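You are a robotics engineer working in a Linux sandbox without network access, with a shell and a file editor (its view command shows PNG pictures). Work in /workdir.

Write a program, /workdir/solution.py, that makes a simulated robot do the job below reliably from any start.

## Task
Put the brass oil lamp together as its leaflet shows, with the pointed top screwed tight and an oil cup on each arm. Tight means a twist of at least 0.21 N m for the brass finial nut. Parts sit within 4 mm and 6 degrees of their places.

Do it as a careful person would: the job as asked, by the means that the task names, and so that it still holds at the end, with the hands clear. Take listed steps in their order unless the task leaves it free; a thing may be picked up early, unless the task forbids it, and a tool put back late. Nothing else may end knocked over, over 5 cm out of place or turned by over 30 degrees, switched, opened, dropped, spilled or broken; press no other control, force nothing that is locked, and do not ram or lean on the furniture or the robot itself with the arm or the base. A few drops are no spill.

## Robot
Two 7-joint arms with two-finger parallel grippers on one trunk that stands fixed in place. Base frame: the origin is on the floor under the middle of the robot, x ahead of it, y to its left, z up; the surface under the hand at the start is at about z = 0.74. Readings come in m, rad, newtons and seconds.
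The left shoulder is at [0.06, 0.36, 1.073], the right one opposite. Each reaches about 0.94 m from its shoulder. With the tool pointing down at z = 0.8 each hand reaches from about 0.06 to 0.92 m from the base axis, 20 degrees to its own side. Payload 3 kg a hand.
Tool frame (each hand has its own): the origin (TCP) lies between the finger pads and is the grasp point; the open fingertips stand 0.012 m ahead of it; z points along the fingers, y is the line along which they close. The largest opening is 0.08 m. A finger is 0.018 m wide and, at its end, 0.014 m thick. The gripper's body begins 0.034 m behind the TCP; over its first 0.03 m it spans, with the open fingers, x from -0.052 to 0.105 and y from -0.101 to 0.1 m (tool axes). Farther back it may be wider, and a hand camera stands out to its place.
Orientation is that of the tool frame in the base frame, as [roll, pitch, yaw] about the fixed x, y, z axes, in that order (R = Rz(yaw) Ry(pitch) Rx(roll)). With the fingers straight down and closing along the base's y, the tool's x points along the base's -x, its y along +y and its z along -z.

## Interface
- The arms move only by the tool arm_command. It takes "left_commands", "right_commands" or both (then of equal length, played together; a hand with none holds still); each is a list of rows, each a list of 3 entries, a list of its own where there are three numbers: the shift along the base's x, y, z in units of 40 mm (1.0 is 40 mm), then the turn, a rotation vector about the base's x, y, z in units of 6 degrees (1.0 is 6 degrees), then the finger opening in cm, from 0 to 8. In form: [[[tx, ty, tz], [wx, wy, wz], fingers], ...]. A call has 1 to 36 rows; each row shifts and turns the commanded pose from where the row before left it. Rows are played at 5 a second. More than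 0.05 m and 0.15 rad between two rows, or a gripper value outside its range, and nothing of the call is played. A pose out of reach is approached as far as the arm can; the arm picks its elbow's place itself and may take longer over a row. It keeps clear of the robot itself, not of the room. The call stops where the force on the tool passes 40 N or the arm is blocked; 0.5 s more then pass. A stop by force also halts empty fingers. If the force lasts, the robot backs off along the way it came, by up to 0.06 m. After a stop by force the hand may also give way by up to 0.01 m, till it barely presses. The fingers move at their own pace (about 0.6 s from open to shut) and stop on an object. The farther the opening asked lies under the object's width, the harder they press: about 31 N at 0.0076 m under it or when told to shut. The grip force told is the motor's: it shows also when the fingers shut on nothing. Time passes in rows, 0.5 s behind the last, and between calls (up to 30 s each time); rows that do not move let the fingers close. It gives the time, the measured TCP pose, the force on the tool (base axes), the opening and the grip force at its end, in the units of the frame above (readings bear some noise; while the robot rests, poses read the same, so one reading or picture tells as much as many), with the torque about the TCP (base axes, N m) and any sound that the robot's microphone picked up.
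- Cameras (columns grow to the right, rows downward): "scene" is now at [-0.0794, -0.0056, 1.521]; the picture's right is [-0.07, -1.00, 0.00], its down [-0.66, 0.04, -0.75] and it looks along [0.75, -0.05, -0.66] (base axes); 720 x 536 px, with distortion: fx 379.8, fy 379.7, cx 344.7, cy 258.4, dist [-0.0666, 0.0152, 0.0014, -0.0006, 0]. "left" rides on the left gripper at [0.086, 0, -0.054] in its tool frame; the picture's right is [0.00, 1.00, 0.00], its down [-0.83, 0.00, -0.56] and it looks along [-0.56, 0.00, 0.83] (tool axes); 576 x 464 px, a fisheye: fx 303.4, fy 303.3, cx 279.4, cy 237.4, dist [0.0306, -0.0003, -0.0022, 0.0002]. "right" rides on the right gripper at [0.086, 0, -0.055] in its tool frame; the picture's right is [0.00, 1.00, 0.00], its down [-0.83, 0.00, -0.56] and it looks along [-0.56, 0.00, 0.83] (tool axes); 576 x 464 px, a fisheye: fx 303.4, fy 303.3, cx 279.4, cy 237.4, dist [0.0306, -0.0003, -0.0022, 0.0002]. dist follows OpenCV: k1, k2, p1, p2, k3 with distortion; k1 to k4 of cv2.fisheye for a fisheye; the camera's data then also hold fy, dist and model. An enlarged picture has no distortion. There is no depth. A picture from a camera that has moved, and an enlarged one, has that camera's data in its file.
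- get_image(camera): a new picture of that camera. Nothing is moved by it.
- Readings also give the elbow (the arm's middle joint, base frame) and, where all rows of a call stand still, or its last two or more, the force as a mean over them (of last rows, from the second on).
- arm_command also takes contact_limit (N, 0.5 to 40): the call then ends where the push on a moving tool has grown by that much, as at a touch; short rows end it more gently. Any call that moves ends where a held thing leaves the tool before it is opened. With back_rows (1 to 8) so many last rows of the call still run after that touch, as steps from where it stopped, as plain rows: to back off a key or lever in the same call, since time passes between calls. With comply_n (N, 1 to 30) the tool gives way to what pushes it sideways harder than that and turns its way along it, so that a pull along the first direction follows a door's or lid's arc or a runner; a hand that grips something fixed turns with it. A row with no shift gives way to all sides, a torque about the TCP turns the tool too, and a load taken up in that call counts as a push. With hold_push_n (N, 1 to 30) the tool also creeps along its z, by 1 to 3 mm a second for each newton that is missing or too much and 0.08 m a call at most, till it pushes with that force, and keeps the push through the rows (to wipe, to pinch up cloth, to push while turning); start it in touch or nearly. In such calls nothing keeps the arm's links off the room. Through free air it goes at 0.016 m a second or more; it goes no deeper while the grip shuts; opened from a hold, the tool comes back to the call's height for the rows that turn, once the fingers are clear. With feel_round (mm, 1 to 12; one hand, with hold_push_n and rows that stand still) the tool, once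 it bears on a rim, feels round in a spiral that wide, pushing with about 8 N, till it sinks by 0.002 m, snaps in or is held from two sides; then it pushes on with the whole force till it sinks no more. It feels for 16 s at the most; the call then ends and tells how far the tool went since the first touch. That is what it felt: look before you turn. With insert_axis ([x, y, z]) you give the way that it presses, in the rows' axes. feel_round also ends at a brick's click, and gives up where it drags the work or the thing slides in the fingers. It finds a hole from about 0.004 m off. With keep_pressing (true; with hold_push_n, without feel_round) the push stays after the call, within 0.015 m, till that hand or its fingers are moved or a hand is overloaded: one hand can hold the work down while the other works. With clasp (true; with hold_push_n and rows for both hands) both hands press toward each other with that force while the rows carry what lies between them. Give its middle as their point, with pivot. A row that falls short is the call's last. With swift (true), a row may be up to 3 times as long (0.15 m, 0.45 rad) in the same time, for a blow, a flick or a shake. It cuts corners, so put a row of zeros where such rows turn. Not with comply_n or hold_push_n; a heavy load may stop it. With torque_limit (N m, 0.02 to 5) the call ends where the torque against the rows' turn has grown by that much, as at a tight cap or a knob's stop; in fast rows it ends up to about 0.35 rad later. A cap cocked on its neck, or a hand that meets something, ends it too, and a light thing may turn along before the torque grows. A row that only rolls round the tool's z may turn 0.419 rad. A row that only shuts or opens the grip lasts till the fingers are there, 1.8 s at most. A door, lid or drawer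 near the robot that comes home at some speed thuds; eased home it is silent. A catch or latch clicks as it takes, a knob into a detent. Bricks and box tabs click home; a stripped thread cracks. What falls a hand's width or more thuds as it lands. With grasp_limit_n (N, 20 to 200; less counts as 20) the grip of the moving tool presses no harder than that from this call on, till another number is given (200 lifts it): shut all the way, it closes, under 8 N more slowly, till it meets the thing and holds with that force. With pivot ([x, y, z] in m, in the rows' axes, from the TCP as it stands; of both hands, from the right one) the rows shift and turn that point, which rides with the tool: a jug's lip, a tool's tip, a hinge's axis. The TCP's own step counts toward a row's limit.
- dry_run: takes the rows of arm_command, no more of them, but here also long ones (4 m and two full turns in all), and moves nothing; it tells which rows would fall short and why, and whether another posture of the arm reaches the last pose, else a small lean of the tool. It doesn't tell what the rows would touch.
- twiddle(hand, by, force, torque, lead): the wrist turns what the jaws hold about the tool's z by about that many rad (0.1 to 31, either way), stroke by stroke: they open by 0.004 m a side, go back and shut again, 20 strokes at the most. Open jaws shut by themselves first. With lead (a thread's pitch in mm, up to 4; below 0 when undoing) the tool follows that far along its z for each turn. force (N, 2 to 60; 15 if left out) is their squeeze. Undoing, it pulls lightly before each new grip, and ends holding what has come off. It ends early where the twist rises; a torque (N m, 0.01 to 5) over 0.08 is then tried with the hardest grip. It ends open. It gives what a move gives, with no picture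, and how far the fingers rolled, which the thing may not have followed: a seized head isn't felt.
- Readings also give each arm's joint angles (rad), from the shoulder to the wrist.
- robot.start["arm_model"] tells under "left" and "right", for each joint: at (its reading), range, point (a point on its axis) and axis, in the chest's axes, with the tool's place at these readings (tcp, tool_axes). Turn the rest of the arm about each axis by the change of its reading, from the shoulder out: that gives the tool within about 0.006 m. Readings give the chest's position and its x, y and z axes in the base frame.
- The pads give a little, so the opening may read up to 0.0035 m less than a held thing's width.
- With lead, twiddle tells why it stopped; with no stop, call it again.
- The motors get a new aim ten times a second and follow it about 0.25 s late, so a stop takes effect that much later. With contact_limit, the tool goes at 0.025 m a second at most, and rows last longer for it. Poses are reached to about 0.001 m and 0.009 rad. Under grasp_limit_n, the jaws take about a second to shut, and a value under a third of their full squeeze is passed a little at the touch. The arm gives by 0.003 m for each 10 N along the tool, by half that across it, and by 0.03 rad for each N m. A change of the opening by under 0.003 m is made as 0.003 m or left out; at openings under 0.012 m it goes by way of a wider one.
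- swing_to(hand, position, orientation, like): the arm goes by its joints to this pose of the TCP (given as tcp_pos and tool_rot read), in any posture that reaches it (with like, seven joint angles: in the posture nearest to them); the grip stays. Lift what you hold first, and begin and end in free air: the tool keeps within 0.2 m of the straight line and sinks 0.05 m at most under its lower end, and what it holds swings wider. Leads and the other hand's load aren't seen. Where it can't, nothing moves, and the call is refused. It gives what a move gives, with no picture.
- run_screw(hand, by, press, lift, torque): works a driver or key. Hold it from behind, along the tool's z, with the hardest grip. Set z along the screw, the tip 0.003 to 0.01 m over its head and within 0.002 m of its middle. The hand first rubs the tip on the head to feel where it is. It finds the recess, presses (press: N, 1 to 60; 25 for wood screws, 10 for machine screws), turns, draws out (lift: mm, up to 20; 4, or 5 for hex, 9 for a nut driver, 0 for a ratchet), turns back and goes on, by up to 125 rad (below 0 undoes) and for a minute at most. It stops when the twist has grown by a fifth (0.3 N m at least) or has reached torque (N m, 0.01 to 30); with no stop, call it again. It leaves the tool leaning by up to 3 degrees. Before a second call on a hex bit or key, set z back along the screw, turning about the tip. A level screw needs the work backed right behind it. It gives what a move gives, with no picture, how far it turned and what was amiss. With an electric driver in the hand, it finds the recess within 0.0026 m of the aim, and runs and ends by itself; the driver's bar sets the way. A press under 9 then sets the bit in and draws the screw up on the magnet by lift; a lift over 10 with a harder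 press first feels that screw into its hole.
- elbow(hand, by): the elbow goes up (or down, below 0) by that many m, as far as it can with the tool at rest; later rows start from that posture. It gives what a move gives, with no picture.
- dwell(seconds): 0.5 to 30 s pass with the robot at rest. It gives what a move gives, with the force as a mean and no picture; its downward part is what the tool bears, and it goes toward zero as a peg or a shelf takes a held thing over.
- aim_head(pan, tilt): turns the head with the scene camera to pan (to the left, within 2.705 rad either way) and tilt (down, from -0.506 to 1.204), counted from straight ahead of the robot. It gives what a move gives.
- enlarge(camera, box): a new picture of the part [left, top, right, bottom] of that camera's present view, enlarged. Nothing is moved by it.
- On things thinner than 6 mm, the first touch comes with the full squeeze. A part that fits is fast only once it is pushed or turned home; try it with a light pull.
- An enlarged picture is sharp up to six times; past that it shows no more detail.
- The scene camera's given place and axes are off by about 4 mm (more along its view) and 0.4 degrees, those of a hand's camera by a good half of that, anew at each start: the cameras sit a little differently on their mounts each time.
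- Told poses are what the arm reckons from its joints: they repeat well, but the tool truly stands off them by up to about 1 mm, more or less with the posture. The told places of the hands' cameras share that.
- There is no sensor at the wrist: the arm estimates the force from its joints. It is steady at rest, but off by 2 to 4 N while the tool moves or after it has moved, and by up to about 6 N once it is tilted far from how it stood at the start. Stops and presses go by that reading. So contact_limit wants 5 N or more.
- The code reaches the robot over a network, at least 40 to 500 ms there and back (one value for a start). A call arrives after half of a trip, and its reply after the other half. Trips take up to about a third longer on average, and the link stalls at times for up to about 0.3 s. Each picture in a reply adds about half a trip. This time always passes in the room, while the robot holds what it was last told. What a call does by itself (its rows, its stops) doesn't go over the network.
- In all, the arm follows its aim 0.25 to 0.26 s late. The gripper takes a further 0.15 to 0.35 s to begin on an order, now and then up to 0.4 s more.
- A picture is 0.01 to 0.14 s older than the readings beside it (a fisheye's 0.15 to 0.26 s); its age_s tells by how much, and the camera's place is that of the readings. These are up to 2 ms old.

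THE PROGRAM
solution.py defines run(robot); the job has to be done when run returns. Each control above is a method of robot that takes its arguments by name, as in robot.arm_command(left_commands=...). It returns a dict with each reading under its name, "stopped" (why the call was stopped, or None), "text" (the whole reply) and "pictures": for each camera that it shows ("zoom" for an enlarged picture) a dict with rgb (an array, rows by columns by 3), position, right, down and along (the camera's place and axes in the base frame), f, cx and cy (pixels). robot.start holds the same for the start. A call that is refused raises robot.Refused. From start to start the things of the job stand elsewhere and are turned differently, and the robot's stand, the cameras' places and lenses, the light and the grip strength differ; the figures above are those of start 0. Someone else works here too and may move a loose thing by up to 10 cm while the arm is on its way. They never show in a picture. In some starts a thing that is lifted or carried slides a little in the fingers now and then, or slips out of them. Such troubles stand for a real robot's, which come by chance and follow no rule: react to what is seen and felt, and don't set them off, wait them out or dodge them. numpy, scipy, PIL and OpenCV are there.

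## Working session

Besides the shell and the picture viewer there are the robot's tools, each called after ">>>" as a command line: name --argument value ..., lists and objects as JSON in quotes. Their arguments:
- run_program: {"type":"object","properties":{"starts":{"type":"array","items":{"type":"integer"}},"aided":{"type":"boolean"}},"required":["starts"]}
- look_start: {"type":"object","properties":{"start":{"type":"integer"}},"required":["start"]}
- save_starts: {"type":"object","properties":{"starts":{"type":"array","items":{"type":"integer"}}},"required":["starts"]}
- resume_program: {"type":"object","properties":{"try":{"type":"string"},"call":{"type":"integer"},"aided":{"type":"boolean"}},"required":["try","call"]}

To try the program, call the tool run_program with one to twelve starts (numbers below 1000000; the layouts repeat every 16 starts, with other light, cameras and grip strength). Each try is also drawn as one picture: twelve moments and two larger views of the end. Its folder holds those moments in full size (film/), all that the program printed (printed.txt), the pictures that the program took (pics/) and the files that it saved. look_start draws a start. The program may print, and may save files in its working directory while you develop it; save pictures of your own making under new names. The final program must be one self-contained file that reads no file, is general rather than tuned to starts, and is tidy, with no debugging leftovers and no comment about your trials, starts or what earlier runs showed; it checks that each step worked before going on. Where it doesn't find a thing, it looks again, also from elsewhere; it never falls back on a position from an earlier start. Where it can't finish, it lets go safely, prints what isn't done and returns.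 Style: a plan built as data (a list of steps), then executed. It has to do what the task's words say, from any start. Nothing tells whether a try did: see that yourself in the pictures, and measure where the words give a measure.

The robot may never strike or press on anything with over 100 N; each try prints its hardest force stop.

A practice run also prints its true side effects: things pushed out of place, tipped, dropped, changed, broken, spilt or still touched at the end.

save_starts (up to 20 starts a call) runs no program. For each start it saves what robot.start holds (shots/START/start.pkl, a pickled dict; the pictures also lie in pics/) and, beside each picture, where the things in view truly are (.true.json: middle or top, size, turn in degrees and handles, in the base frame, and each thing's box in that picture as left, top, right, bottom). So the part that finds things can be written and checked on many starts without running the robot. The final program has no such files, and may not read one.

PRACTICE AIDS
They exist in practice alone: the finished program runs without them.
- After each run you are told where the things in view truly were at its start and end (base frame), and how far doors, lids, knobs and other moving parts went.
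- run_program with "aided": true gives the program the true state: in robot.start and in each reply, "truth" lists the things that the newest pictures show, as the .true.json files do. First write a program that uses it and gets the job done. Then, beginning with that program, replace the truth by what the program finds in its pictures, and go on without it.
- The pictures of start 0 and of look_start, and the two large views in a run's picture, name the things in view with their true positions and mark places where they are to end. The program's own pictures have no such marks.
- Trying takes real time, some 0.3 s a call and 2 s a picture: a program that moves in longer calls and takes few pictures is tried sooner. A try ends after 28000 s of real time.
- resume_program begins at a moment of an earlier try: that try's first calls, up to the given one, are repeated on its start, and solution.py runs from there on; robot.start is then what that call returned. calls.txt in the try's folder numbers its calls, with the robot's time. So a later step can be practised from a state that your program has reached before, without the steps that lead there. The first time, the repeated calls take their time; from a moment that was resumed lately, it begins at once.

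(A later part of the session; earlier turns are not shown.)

>>> run_program --starts '[3,4,5,10,13,15,104,105,107,110]' --aided true

```text
start 3: the program ran to its end; ended at 926 s after 315 calls; force stops 0; side effects: none; picture: runs/024_start3/film.png
truly, at the start (base frame, m): brass lamp foot middle [0.794, -0.062, 0.859], turned -174.0 degrees; brass bell collar middle [0.551, -0.005, 0.753], turned 16.0 degrees; brass drip dish middle [0.782, 0.113, 0.753], turned 60.0 degrees; brass vase stem middle [0.653, 0.259, 0.765], turned -46.0 degrees; copper ball bead middle [0.786, 0.25, 0.753], turned -13.0 degrees; five-armed brass bracket middle [0.845, -0.272, 0.752], turned 101.0 degrees; copper reel stem middle [0.622, 0.117, 0.756], turned 163.0 degrees; brass oil cup middle [0.556, -0.111, 0.755], turned -98.0 degrees; brass oil cup middle [0.669, -0.462, 0.755], turned 86.0 degrees; brass oil cup middle [0.631, 0.014, 0.755], turned 28.0 degrees; brass oil cup middle [0.553, -0.386, 0.755], turned -87.0 degrees; brass oil cup middle [0.548, -0.18, 0.755], turned 60.0 degrees; brass finial nut middle [0.654, 0.186, 0.752], turned 176.0 degrees; drilled cup rail middle [0.62, -0.231, 0.747], turned -90.0 degrees
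truly, at the end (base frame, m): brass lamp foot middle [0.745, -0.091, 0.859], turned -175.0 degrees; brass bell collar middle [0.745, -0.091, 0.795], turned 22.0 degrees; brass drip dish middle [0.745, -0.091, 0.821], turned 52.0 degrees; brass vase stem middle [0.744, -0.092, 0.859], turned -53.0 degrees; copper ball bead middle [0.744, -0.092, 0.897], turned -49.0 degrees; five-armed brass bracket middle [0.745, -0.097, 0.922], turned 180.0 degrees; copper reel stem middle [0.745, -0.092, 0.95], turned 150.0 degrees; brass oil cup middle [0.686, -0.11, 0.926], turned -128.0 degrees; brass oil cup middle [0.804, -0.111, 0.926], turned -153.0 degrees; brass oil cup middle [0.782, -0.041, 0.926], turned -1.0 degrees; brass oil cup middle [0.709, -0.041, 0.926], turned -27.0 degrees; brass oil cup middle [0.745, -0.154, 0.926], turned 136.0 degrees; brass finial nut middle [0.745, -0.091, 0.992], turned 106.0 degrees
The lamp is assembled.

start 4: the program ran to its end; ended at 1045 s after 400 calls; force stops 0; side effects: none; picture: runs/024_start4/film.png
truly, at the start (base frame, m): brass lamp foot middle [0.8, -0.068, 0.859], turned -87.0 degrees; brass bell collar middle [0.731, 0.056, 0.753], turned 44.0 degrees; brass drip dish middle [0.87, 0.108, 0.753], turned 31.0 degrees; brass vase stem middle [0.781, 0.267, 0.765], turned 104.0 degrees; copper ball bead middle [0.571, -0.036, 0.753], turned 160.0 degrees; five-armed brass bracket middle [0.763, -0.312, 0.752], turned -121.0 degrees; copper reel stem middle [0.565, 0.287, 0.756], turned -60.0 degrees; brass oil cup middle [0.588, 0.094, 0.755], turned 10.0 degrees; brass oil cup middle [0.611, -0.168, 0.758], turned -179.0 degrees; brass oil cup middle [0.541, -0.191, 0.755], turned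 -179.0 degrees; brass oil cup middle [0.558, -0.449, 0.755], turned -170.0 degrees; brass oil cup middle [0.712, -0.458, 0.755], turned -84.0 degrees; brass finial nut middle [0.713, 0.235, 0.752], turned 111.0 degrees; drilled cup rail middle [0.611, -0.24, 0.747], turned -89.0 degrees
truly, at the end (base frame, m): brass lamp foot middle [0.664, -0.007, 0.859], turned -91.0 degrees; brass bell collar middle [0.664, -0.007, 0.795], turned 64.0 degrees; brass drip dish middle [0.665, -0.006, 0.821], turned 19.0 degrees; brass vase stem middle [0.663, -0.006, 0.859], turned 52.0 degrees; copper ball bead middle [0.663, -0.006, 0.897], turned 144.0 degrees; five-armed brass bracket middle [0.67, -0.007, 0.922], turned -98.0 degrees; copper reel stem middle [0.664, -0.006, 0.95], turned -53.0 degrees; brass oil cup middle [0.619, 0.037, 0.926], turned -4.0 degrees; brass oil cup middle [0.674, -0.068, 0.926], turned 46.0 degrees; brass oil cup middle [0.691, 0.05, 0.926], turned 120.0 degrees; brass oil cup middle [0.724, -0.016, 0.926], turned -170.0 degrees; brass oil cup middle [0.608, -0.036, 0.926], turned -57.0 degrees; brass finial nut middle [0.664, -0.007, 0.992], turned 17.0 degrees
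Setback: the fingers did not get hold of the bell collar.
The lamp is assembled.

start 5: the program ran to its end; ended at 907 s after 324 calls; force stops 0; side effects: none; picture: runs/024_start5/film.png
truly, at the start (base frame, m): brass lamp foot middle [0.75, -0.057, 0.859], turned -69.0 degrees; brass bell collar middle [0.79, 0.375, 0.753], turned -15.0 degrees; brass drip dish middle [0.838, 0.216, 0.753], turned 93.0 degrees; brass vase stem middle [0.606, 0.027, 0.765], turned 65.0 degrees; copper ball bead middle [0.687, 0.288, 0.753], turned -52.0 degrees; five-armed brass bracket middle [0.755, -0.263, 0.752], turned 27.0 degrees; copper reel stem middle [0.586, 0.295, 0.756], turned -34.0 degrees; brass oil cup middle [0.73, 0.118, 0.755], turned 148.0 degrees; brass oil cup middle [0.555, -0.215, 0.755], turned 167.0 degrees; brass oil cup middle [0.542, -0.043, 0.755], turned 141.0 degrees; brass oil cup middle [0.778, -0.461, 0.755], turned 167.0 degrees; brass oil cup middle [0.657, -0.481, 0.755], turned 36.0 degrees; brass finial nut middle [0.562, 0.226, 0.752], turned -147.0 degrees; drilled cup rail middle [0.62, -0.181, 0.747], turned -90.0 degrees; oil lamp leaflet middle [0.975, -0.136, 0.873], turned -88.0 degrees
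truly, at the end (base frame, m): brass lamp foot middle [0.741, -0.102, 0.859], turned -69.0 degrees; brass bell collar middle [0.741, -0.102, 0.795], turned -83.0 degrees; brass drip dish middle [0.742, -0.102, 0.821], turned 52.0 degrees; brass vase stem middle [0.742, -0.103, 0.859], turned 83.0 degrees; copper ball bead middle [0.742, -0.102, 0.897], turned 34.0 degrees; five-armed brass bracket middle [0.738, -0.097, 0.922], turned 37.0 degrees; copper reel stem middle [0.742, -0.102, 0.95], turned -50.0 degrees; brass oil cup middle [0.778, -0.051, 0.926], turned 117.0 degrees; brass oil cup middle [0.705, -0.052, 0.926], turned 122.0 degrees; brass oil cup middle [0.743, -0.164, 0.926], turned -163.0 degrees; brass oil cup middle [0.801, -0.12, 0.926], turned 167.0 degrees; brass oil cup middle [0.683, -0.122, 0.926], turned 67.0 degrees; brass finial nut middle [0.741, -0.102, 0.992], turned 146.0 degrees
Setback: the fingers did not get hold of the bell collar.
The lamp is assembled.

start 10: the program ran to its end; ended at 532 s after 228 calls; force stops 0; side effects: none; picture: runs/024_start10/film.png
truly, at the start (base frame, m): brass lamp foot middle [0.76, -0.094, 0.859], turned -177.0 degrees; brass bell collar middle [0.681, 0.274, 0.753], turned 115.0 degrees; brass drip dish middle [0.848, 0.086, 0.753], turned -94.0 degrees; brass vase stem middle [0.621, 0.055, 0.765], turned 138.0 degrees; copper ball bead middle [0.886, 0.21, 0.753], turned -52.0 degrees; five-armed brass bracket middle [0.854, -0.279, 0.752], turned 78.0 degrees; copper reel stem middle [0.743, 0.178, 0.756], turned 152.0 degrees; brass oil cup middle [0.549, -0.124, 0.755], turned -101.0 degrees; brass oil cup middle [0.543, -0.369, 0.755], turned 65.0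 degrees; brass oil cup middle [0.584, -0.529, 0.755], turned 40.0 degrees; brass oil cup middle [0.73, -0.523, 0.755], turned -117.0 degrees; brass oil cup middle [0.691, -0.389, 0.755], turned 174.0 degrees; brass finial nut middle [0.631, 0.168, 0.752], turned -150.0 degrees; drilled cup rail middle [0.62, -0.281, 0.747], turned -90.0 degrees
truly, at the end (base frame, m): brass lamp foot middle [0.678, -0.029, 0.859], turned -169.0 degrees; brass bell collar middle [0.678, -0.029, 0.795], turned 105.0 degrees; brass drip dish middle [0.679, -0.029, 0.821], turned -119.0 degrees; brass vase stem middle [0.678, -0.028, 0.859], turned 131.0 degrees; copper ball bead middle [0.835, 0.253, 0.755], turned 1.0 degrees; five-armed brass bracket middle [0.854, -0.279, 0.752], turned 78.0 degrees; copper reel stem middle [0.743, 0.178, 0.756], turned 152.0 degrees; brass oil cup middle [0.549, -0.124, 0.755], turned -101.0 degrees; brass oil cup middle [0.543, -0.369, 0.755], turned 65.0 degrees; brass oil cup middle [0.584, -0.529, 0.755], turned 40.0 degrees; brass oil cup middle [0.73, -0.523, 0.755], turned -117.0 degrees; brass oil cup middle [0.691, -0.389, 0.755], turned 174.0 degrees; brass finial nut middle [0.631, 0.168, 0.752], turned -150.0 degrees
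Setback: the ball bead slipped out of the fingers.
Setback: no grasp of the ball bead suits its place.
Setback: no grasp of the ball bead suits its place.
Not done: put the ball bead on the rod; draw the lamp within easy reach; put the bracket on the rod; put the reel stem on the rod; put the finial on the rod; screw the finial tight; put oil cup 1 on its arm; put oil cup 2 on its arm; put oil cup 3 on its arm; put oil cup 4 on its arm; put oil cup 5 on its arm; stand back and check the lamp.

start 13: the program ran to its end; ended at 868 s after 309 calls; force stops 0; side effects: none; picture: runs/024_start13/film.png
truly, at the start (base frame, m): brass lamp foot middle [0.776, -0.076, 0.859], turned 92.0 degrees; brass bell collar middle [0.643, -0.019, 0.753], turned -49.0 degrees; brass drip dish middle [0.87, 0.144, 0.753], turned 110.0 degrees; brass vase stem middle [0.578, 0.204, 0.765], turned 60.0 degrees; copper ball bead middle [0.716, 0.164, 0.753], turned 142.0 degrees; five-armed brass bracket middle [0.758, -0.252, 0.752], turned -70.0 degrees; copper reel stem middle [0.867, 0.301, 0.756], turned 92.0 degrees; brass oil cup middle [0.591, 0.06, 0.755], turned -1.0 degrees; brass oil cup middle [0.567, -0.021, 0.755], turned -158.0 degrees; brass oil cup middle [0.62, -0.262, 0.758], turned 177.0 degrees; brass oil cup middle [0.537, -0.317, 0.755], turned -45.0 degrees; brass oil cup middle [0.74, -0.386, 0.755], turned 64.0 degrees; brass finial nut middle [0.691, 0.284, 0.752], turned 146.0 degrees; drilled cup rail middle [0.62, -0.262, 0.747], turned -93.0 degrees
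truly, at the end (base frame, m): brass lamp foot middle [0.686, -0.02, 0.859], turned 91.0 degrees; brass bell collar middle [0.686, -0.021, 0.795], turned -68.0 degrees; brass drip dish middle [0.687, -0.02, 0.821], turned 96.0 degrees; brass vase stem middle [0.686, -0.02, 0.859], turned 37.0 degrees; copper ball bead middle [0.686, -0.019, 0.897], turned 134.0 degrees; five-armed brass bracket middle [0.69, -0.014, 0.922], turned -37.0 degrees; copper reel stem middle [0.686, -0.02, 0.95], turned 81.0 degrees; brass oil cup middle [0.65, 0.032, 0.926], turned -16.0 degrees; brass oil cup middle [0.685, -0.081, 0.926], turned -84.0 degrees; brass oil cup middle [0.745, -0.04, 0.926], turned 102.0 degrees; brass oil cup middle [0.724, 0.03, 0.926], turned -135.0 degrees; brass oil cup middle [0.627, -0.037, 0.926], turned 49.0 degrees; brass finial nut middle [0.686, -0.02, 0.992], turned 141.0 degrees
The lamp is assembled.

start 15: the program ran to its end; ended at 1063 s after 338 calls; force stops 0; side effects: none; picture: runs/024_start15/film.png
truly, at the start (base frame, m): brass lamp foot middle [0.744, -0.074, 0.859], turned 84.0 degrees; brass bell collar middle [0.686, 0.071, 0.753], turned 90.0 degrees; brass drip dish middle [0.891, 0.126, 0.753], turned -160.0 degrees; brass vase stem middle [0.591, 0.143, 0.765], turned 0.0 degrees; copper ball bead middle [0.724, 0.251, 0.753], turned -122.0 degrees; five-armed brass bracket middle [0.762, -0.342, 0.752], turned -173.0 degrees; copper reel stem middle [0.811, 0.284, 0.756], turned 12.0 degrees; brass oil cup middle [0.723, -0.194, 0.755], turned -157.0 degrees; brass oil cup middle [0.861, -0.227, 0.755], turned 175.0 degrees; brass oil cup middle [0.632, -0.224, 0.758], turned 179.0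 degrees; brass oil cup middle [0.554, -0.085, 0.755], turned 27.0 degrees; brass oil cup middle [0.617, -0.441, 0.755], turned 86.0 degrees; brass finial nut middle [0.766, 0.089, 0.752], turned 117.0 degrees; drilled cup rail middle [0.632, -0.224, 0.747], turned -91.0 degrees
truly, at the end (base frame, m): brass lamp foot middle [0.745, -0.077, 0.859], turned 80.0 degrees; brass bell collar middle [0.746, -0.077, 0.795], turned 147.0 degrees; brass drip dish middle [0.746, -0.077, 0.821], turned 139.0 degrees; brass vase stem middle [0.746, -0.077, 0.859], turned -26.0 degrees; copper ball bead middle [0.746, -0.077, 0.897], turned -177.0 degrees; five-armed brass bracket middle [0.739, -0.079, 0.922], turned 108.0 degrees; copper reel stem middle [0.745, -0.077, 0.95], turned 3.0 degrees; brass oil cup middle [0.804, -0.096, 0.926], turned -97.0 degrees; brass oil cup middle [0.782, -0.026, 0.926], turned 55.0 degrees; brass oil cup middle [0.686, -0.097, 0.926], turned 119.0 degrees; brass oil cup middle [0.746, -0.139, 0.926], turned 87.0 degrees; brass oil cup middle [0.709, -0.027, 0.926], turned 132.0 degrees; brass finial nut middle [0.745, -0.077, 0.992], turned 91.0 degrees
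Setback: the right hand has no free way.
The lamp is assembled.

start 104: the program ran to its end; ended at 932 s after 313 calls; force stops 0; side effects: none; picture: runs/024_start104/film.png
truly, at the start (base frame, m): brass lamp foot middle [0.78, -0.029, 0.859], turned 96.0 degrees; brass bell collar middle [0.714, 0.295, 0.753], turned -7.0 degrees; brass drip dish middle [0.904, 0.14, 0.753], turned -168.0 degrees; brass vase stem middle [0.735, 0.193, 0.765], turned 124.0 degrees; copper ball bead middle [0.565, 0.162, 0.753], turned 61.0 degrees; five-armed brass bracket middle [0.754, -0.235, 0.752], turned 36.0 degrees; copper reel stem middle [0.539, -0.003, 0.756], turned -17.0 degrees; brass oil cup middle [0.78, -0.382, 0.755], turned -87.0 degrees; brass oil cup middle [0.633, 0.046, 0.755], turned -113.0 degrees; brass oil cup middle [0.558, -0.425, 0.755], turned 95.0 degrees; brass oil cup middle [0.582, -0.502, 0.755], turned 31.0 degrees; brass oil cup middle [0.688, -0.48, 0.755], turned 99.0 degrees; brass finial nut middle [0.763, 0.107, 0.752], turned -109.0 degrees; drilled cup rail middle [0.62, -0.281, 0.747], turned -90.0 degrees
truly, at the end (base frame, m): brass lamp foot middle [0.705, -0.049, 0.859], turned 94.0 degrees; brass bell collar middle [0.704, -0.049, 0.795], turned -40.0 degrees; brass drip dish middle [0.704, -0.049, 0.821], turned 141.0 degrees; brass vase stem middle [0.704, -0.049, 0.859], turned 97.0 degrees; copper ball bead middle [0.705, -0.049, 0.897], turned -21.0 degrees; five-armed brass bracket middle [0.699, -0.051, 0.922], turned 112.0 degrees; copper reel stem middle [0.705, -0.049, 0.95], turned -7.0 degrees; brass oil cup middle [0.647, -0.072, 0.926], turned -56.0 degrees; brass oil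 cup middle [0.665, 0.0, 0.926], turned -128.0 degrees; brass oil cup middle [0.738, 0.004, 0.926], turned 109.0 degrees; brass oil cup middle [0.765, -0.063, 0.926], turned -29.0 degrees; brass oil cup middle [0.709, -0.11, 0.926], turned 84.0 degrees; brass finial nut middle [0.705, -0.049, 0.992], turned 128.0 degrees
The lamp is assembled.

start 105: the program ran to its end; ended at 707 s after 347 calls; force stops 0; side effects: none; picture: runs/024_start105/film.png
truly, at the start (base frame, m): brass lamp foot middle [0.748, 0.014, 0.859], turned -1.0 degrees; brass bell collar middle [0.671, 0.266, 0.753], turned -14.0 degrees; brass drip dish middle [0.787, 0.208, 0.753], turned 168.0 degrees; brass vase stem middle [0.59, 0.161, 0.765], turned -1.0 degrees; copper ball bead middle [0.946, 0.388, 0.753], turned 162.0 degrees; five-armed brass bracket middle [0.747, -0.25, 0.752], turned -179.0 degrees; copper reel stem middle [0.684, 0.396, 0.756], turned -152.0 degrees; brass oil cup middle [0.559, -0.191, 0.755], turned -80.0 degrees; brass oil cup middle [0.574, 0.097, 0.755], turned -78.0 degrees; brass oil cup middle [0.551, -0.274, 0.755], turned 167.0 degrees; brass oil cup middle [0.776, -0.116, 0.755], turned 27.0 degrees; brass oil cup middle [0.697, -0.119, 0.755], turned 110.0 degrees; brass finial nut middle [0.741, 0.317, 0.752], turned 128.0 degrees; drilled cup rail middle [0.62, -0.131, 0.747], turned -90.0 degrees; oil lamp leaflet middle [1.047, -0.138, 0.873], turned -75.0 degrees
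truly, at the end (base frame, m): brass lamp foot middle [0.701, 0.134, 0.859], turned -2.0 degrees; brass bell collar middle [0.701, 0.135, 0.795], turned -70.0 degrees; brass drip dish middle [0.702, 0.134, 0.821], turned 156.0 degrees; brass vase stem middle [0.701, 0.135, 0.859], turned 7.0 degrees; copper ball bead middle [0.701, 0.134, 0.897], turned 52.0 degrees; five-armed brass bracket middle [0.711, -0.454, 0.752], turned 158.0 degrees; copper reel stem middle [0.684, 0.396, 0.756], turned -152.0 degrees; brass oil cup middle [0.559, -0.191, 0.755], turned -80.0 degrees; brass oil cup middle [0.574, 0.097, 0.755], turned -78.0 degrees; brass oil cup middle [0.551, -0.274, 0.755], turned 167.0 degrees; brass oil cup middle [0.776, -0.116, 0.755], turned 27.0 degrees; brass oil cup middle [0.697, -0.119, 0.755], turned 110.0 degrees; brass finial nut middle [0.741, 0.317, 0.752], turned 128.0 degrees
Setback: the bracket does not go onto the rod.
Setback: the bracket does not go onto the rod.
Setback: the bracket does not go onto the rod.
Not done: put the bracket on the rod; put the reel stem on the rod; put the finial on the rod; screw the finial tight; put oil cup 1 on its arm; put oil cup 2 on its arm; put oil cup 3 on its arm; put oil cup 4 on its arm; put oil cup 5 on its arm; stand back and check the lamp.

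start 107: the program ran to its end; ended at 190 s after 63 calls; force stops 0; side effects: none; picture: runs/024_start107/film.png
truly, at the start (base frame, m): brass lamp foot middle [0.754, 0.064, 0.859], turned 173.0 degrees; brass bell collar middle [0.55, 0.095, 0.753], turned 93.0 degrees; brass drip dish middle [0.918, 0.229, 0.753], turned -106.0 degrees; brass vase stem middle [0.652, 0.179, 0.765], turned -144.0 degrees; copper ball bead middle [0.726, 0.218, 0.753], turned -56.0 degrees; five-armed brass bracket middle [0.739, -0.113, 0.752], turned 3.0 degrees; copper reel stem middle [0.664, 0.296, 0.756], turned -46.0 degrees; brass oil cup middle [0.623, 0.021, 0.758], turned -179.0 degrees; brass oil cup middle [0.638, 0.095, 0.755], turned 12.0 degrees; brass oil cup middle [0.55, 0.003, 0.755], turned -33.0 degrees; brass oil cup middle [0.754, -0.309, 0.755], turned 92.0 degrees; brass oil cup middle [0.543, -0.283, 0.755], turned -67.0 degrees; brass finial nut middle [0.74, 0.428, 0.752], turned -158.0 degrees; drilled cup rail middle [0.626, -0.123, 0.747], turned -89.0 degrees
truly, at the end (base frame, m): brass lamp foot middle [0.727, 0.037, 0.859], turned 172.0 degrees; brass bell collar middle [0.726, 0.036, 0.795], turned 126.0 degrees; brass drip dish middle [0.95, 0.151, 0.753], turned -101.0 degrees; brass vase stem middle [0.652, 0.179, 0.765], turned -144.0 degrees; copper ball bead middle [0.726, 0.218, 0.753], turned -56.0 degrees; five-armed brass bracket middle [0.739, -0.113, 0.752], turned 3.0 degrees; copper reel stem middle [0.664, 0.296, 0.756], turned -46.0 degrees; brass oil cup middle [0.623, 0.021, 0.758], turned -179.0 degrees; brass oil cup middle [0.638, 0.095, 0.755], turned 12.0 degrees; brass oil cup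 middle [0.55, 0.003, 0.755], turned -33.0 degrees; brass oil cup middle [0.754, -0.309, 0.755], turned 92.0 degrees; brass oil cup middle [0.543, -0.283, 0.755], turned -67.0 degrees; brass finial nut middle [0.74, 0.428, 0.752], turned -158.0 degrees
Setback: the fingers did not get hold of the drip dish.
Setback: the drip dish is out of reach.
Setback: the drip dish is out of reach.
Not done: put the drip dish on the rod; put the vase stem on the rod; put the ball bead on the rod; draw the lamp within easy reach; put the bracket on the rod; put the reel stem on the rod; put the finial on the rod; screw the finial tight; put oil cup 1 on its arm; put oil cup 2 on its arm; put oil cup 3 on its arm; put oil cup 4 on its arm; put oil cup 5 on its arm; stand back and check the lamp.

start 110: the program ran to its end; ended at 1001 s after 318 calls; force stops 0; side effects: none; picture: runs/024_start110/film.png
truly, at the start (base frame, m): brass lamp foot middle [0.781, -0.105, 0.859], turned 90.0 degrees; brass bell collar middle [0.674, 0.255, 0.753], turned 117.0 degrees; brass drip dish middle [0.655, 0.083, 0.753], turned 87.0 degrees; brass vase stem middle [0.786, 0.008, 0.765], turned -15.0 degrees; copper ball bead middle [0.843, 0.156, 0.753], turned 11.0 degrees; five-armed brass bracket middle [0.745, -0.307, 0.752], turned -95.0 degrees; copper reel stem middle [0.681, -0.157, 0.756], turned 78.0 degrees; brass oil cup middle [0.674, -0.085, 0.755], turned -6.0 degrees; brass oil cup middle [0.604, -0.095, 0.755], turned 74.0 degrees; brass oil cup middle [0.56, -0.281, 0.755], turned -5.0 degrees; brass oil cup middle [0.547, -0.431, 0.755], turned 53.0 degrees; brass oil cup middle [0.793, -0.434, 0.755], turned -160.0 degrees; brass finial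 nut middle [0.748, 0.237, 0.752], turned 137.0 degrees; drilled cup rail middle [0.62, -0.331, 0.747], turned -90.0 degrees
truly, at the end (base frame, m): brass lamp foot middle [0.733, 0.07, 0.859], turned 95.0 degrees; brass bell collar middle [0.733, 0.07, 0.795], turned 102.0 degrees; brass drip dish middle [0.733, 0.069, 0.821], turned 76.0 degrees; brass vase stem middle [0.733, 0.07, 0.859], turned 7.0 degrees; copper ball bead middle [0.733, 0.07, 0.897], turned -17.0 degrees; five-armed brass bracket middle [0.739, 0.07, 0.922], turned -81.0 degrees; copper reel stem middle [0.733, 0.07, 0.95], turned 107.0 degrees; brass oil cup middle [0.678, 0.097, 0.926], turned -66.0 degrees; brass oil cup middle [0.742, 0.13, 0.926], turned 14.0 degrees; brass oil cup middle [0.794, 0.08, 0.926], turned -110.0 degrees; brass oil cup middle [0.689, 0.025, 0.926], turned 83.0 degrees; brass oil cup middle [0.762, 0.014, 0.926], turned -70.0 degrees; brass finial nut middle [0.733, 0.07, 0.992], turned -67.0 degrees
The lamp is assembled.
```

```bash
cd /workdir; wc -l w/src/*; ls runs | tail -20
```

```text
   90 w/src/10_geometry.py
  257 w/src/20_shapes.py
  363 w/src/30_vision.py
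  148 w/src/40_arm.py
  238 w/src/50_hand.py
  155 w/src/60_room.py
  166 w/src/70_choices.py
  461 w/src/80_skills.py
   67 w/src/90_plan.py
 1945 total
017_start107
017_start110
017_start12
017_start98
018_start98
019_start107
020_start107
021_start1
022_start1
023_start1
024_start10
024_start104
024_start105
024_start107
024_start110
024_start13
024_start15
024_start3
024_start4
024_start5
```

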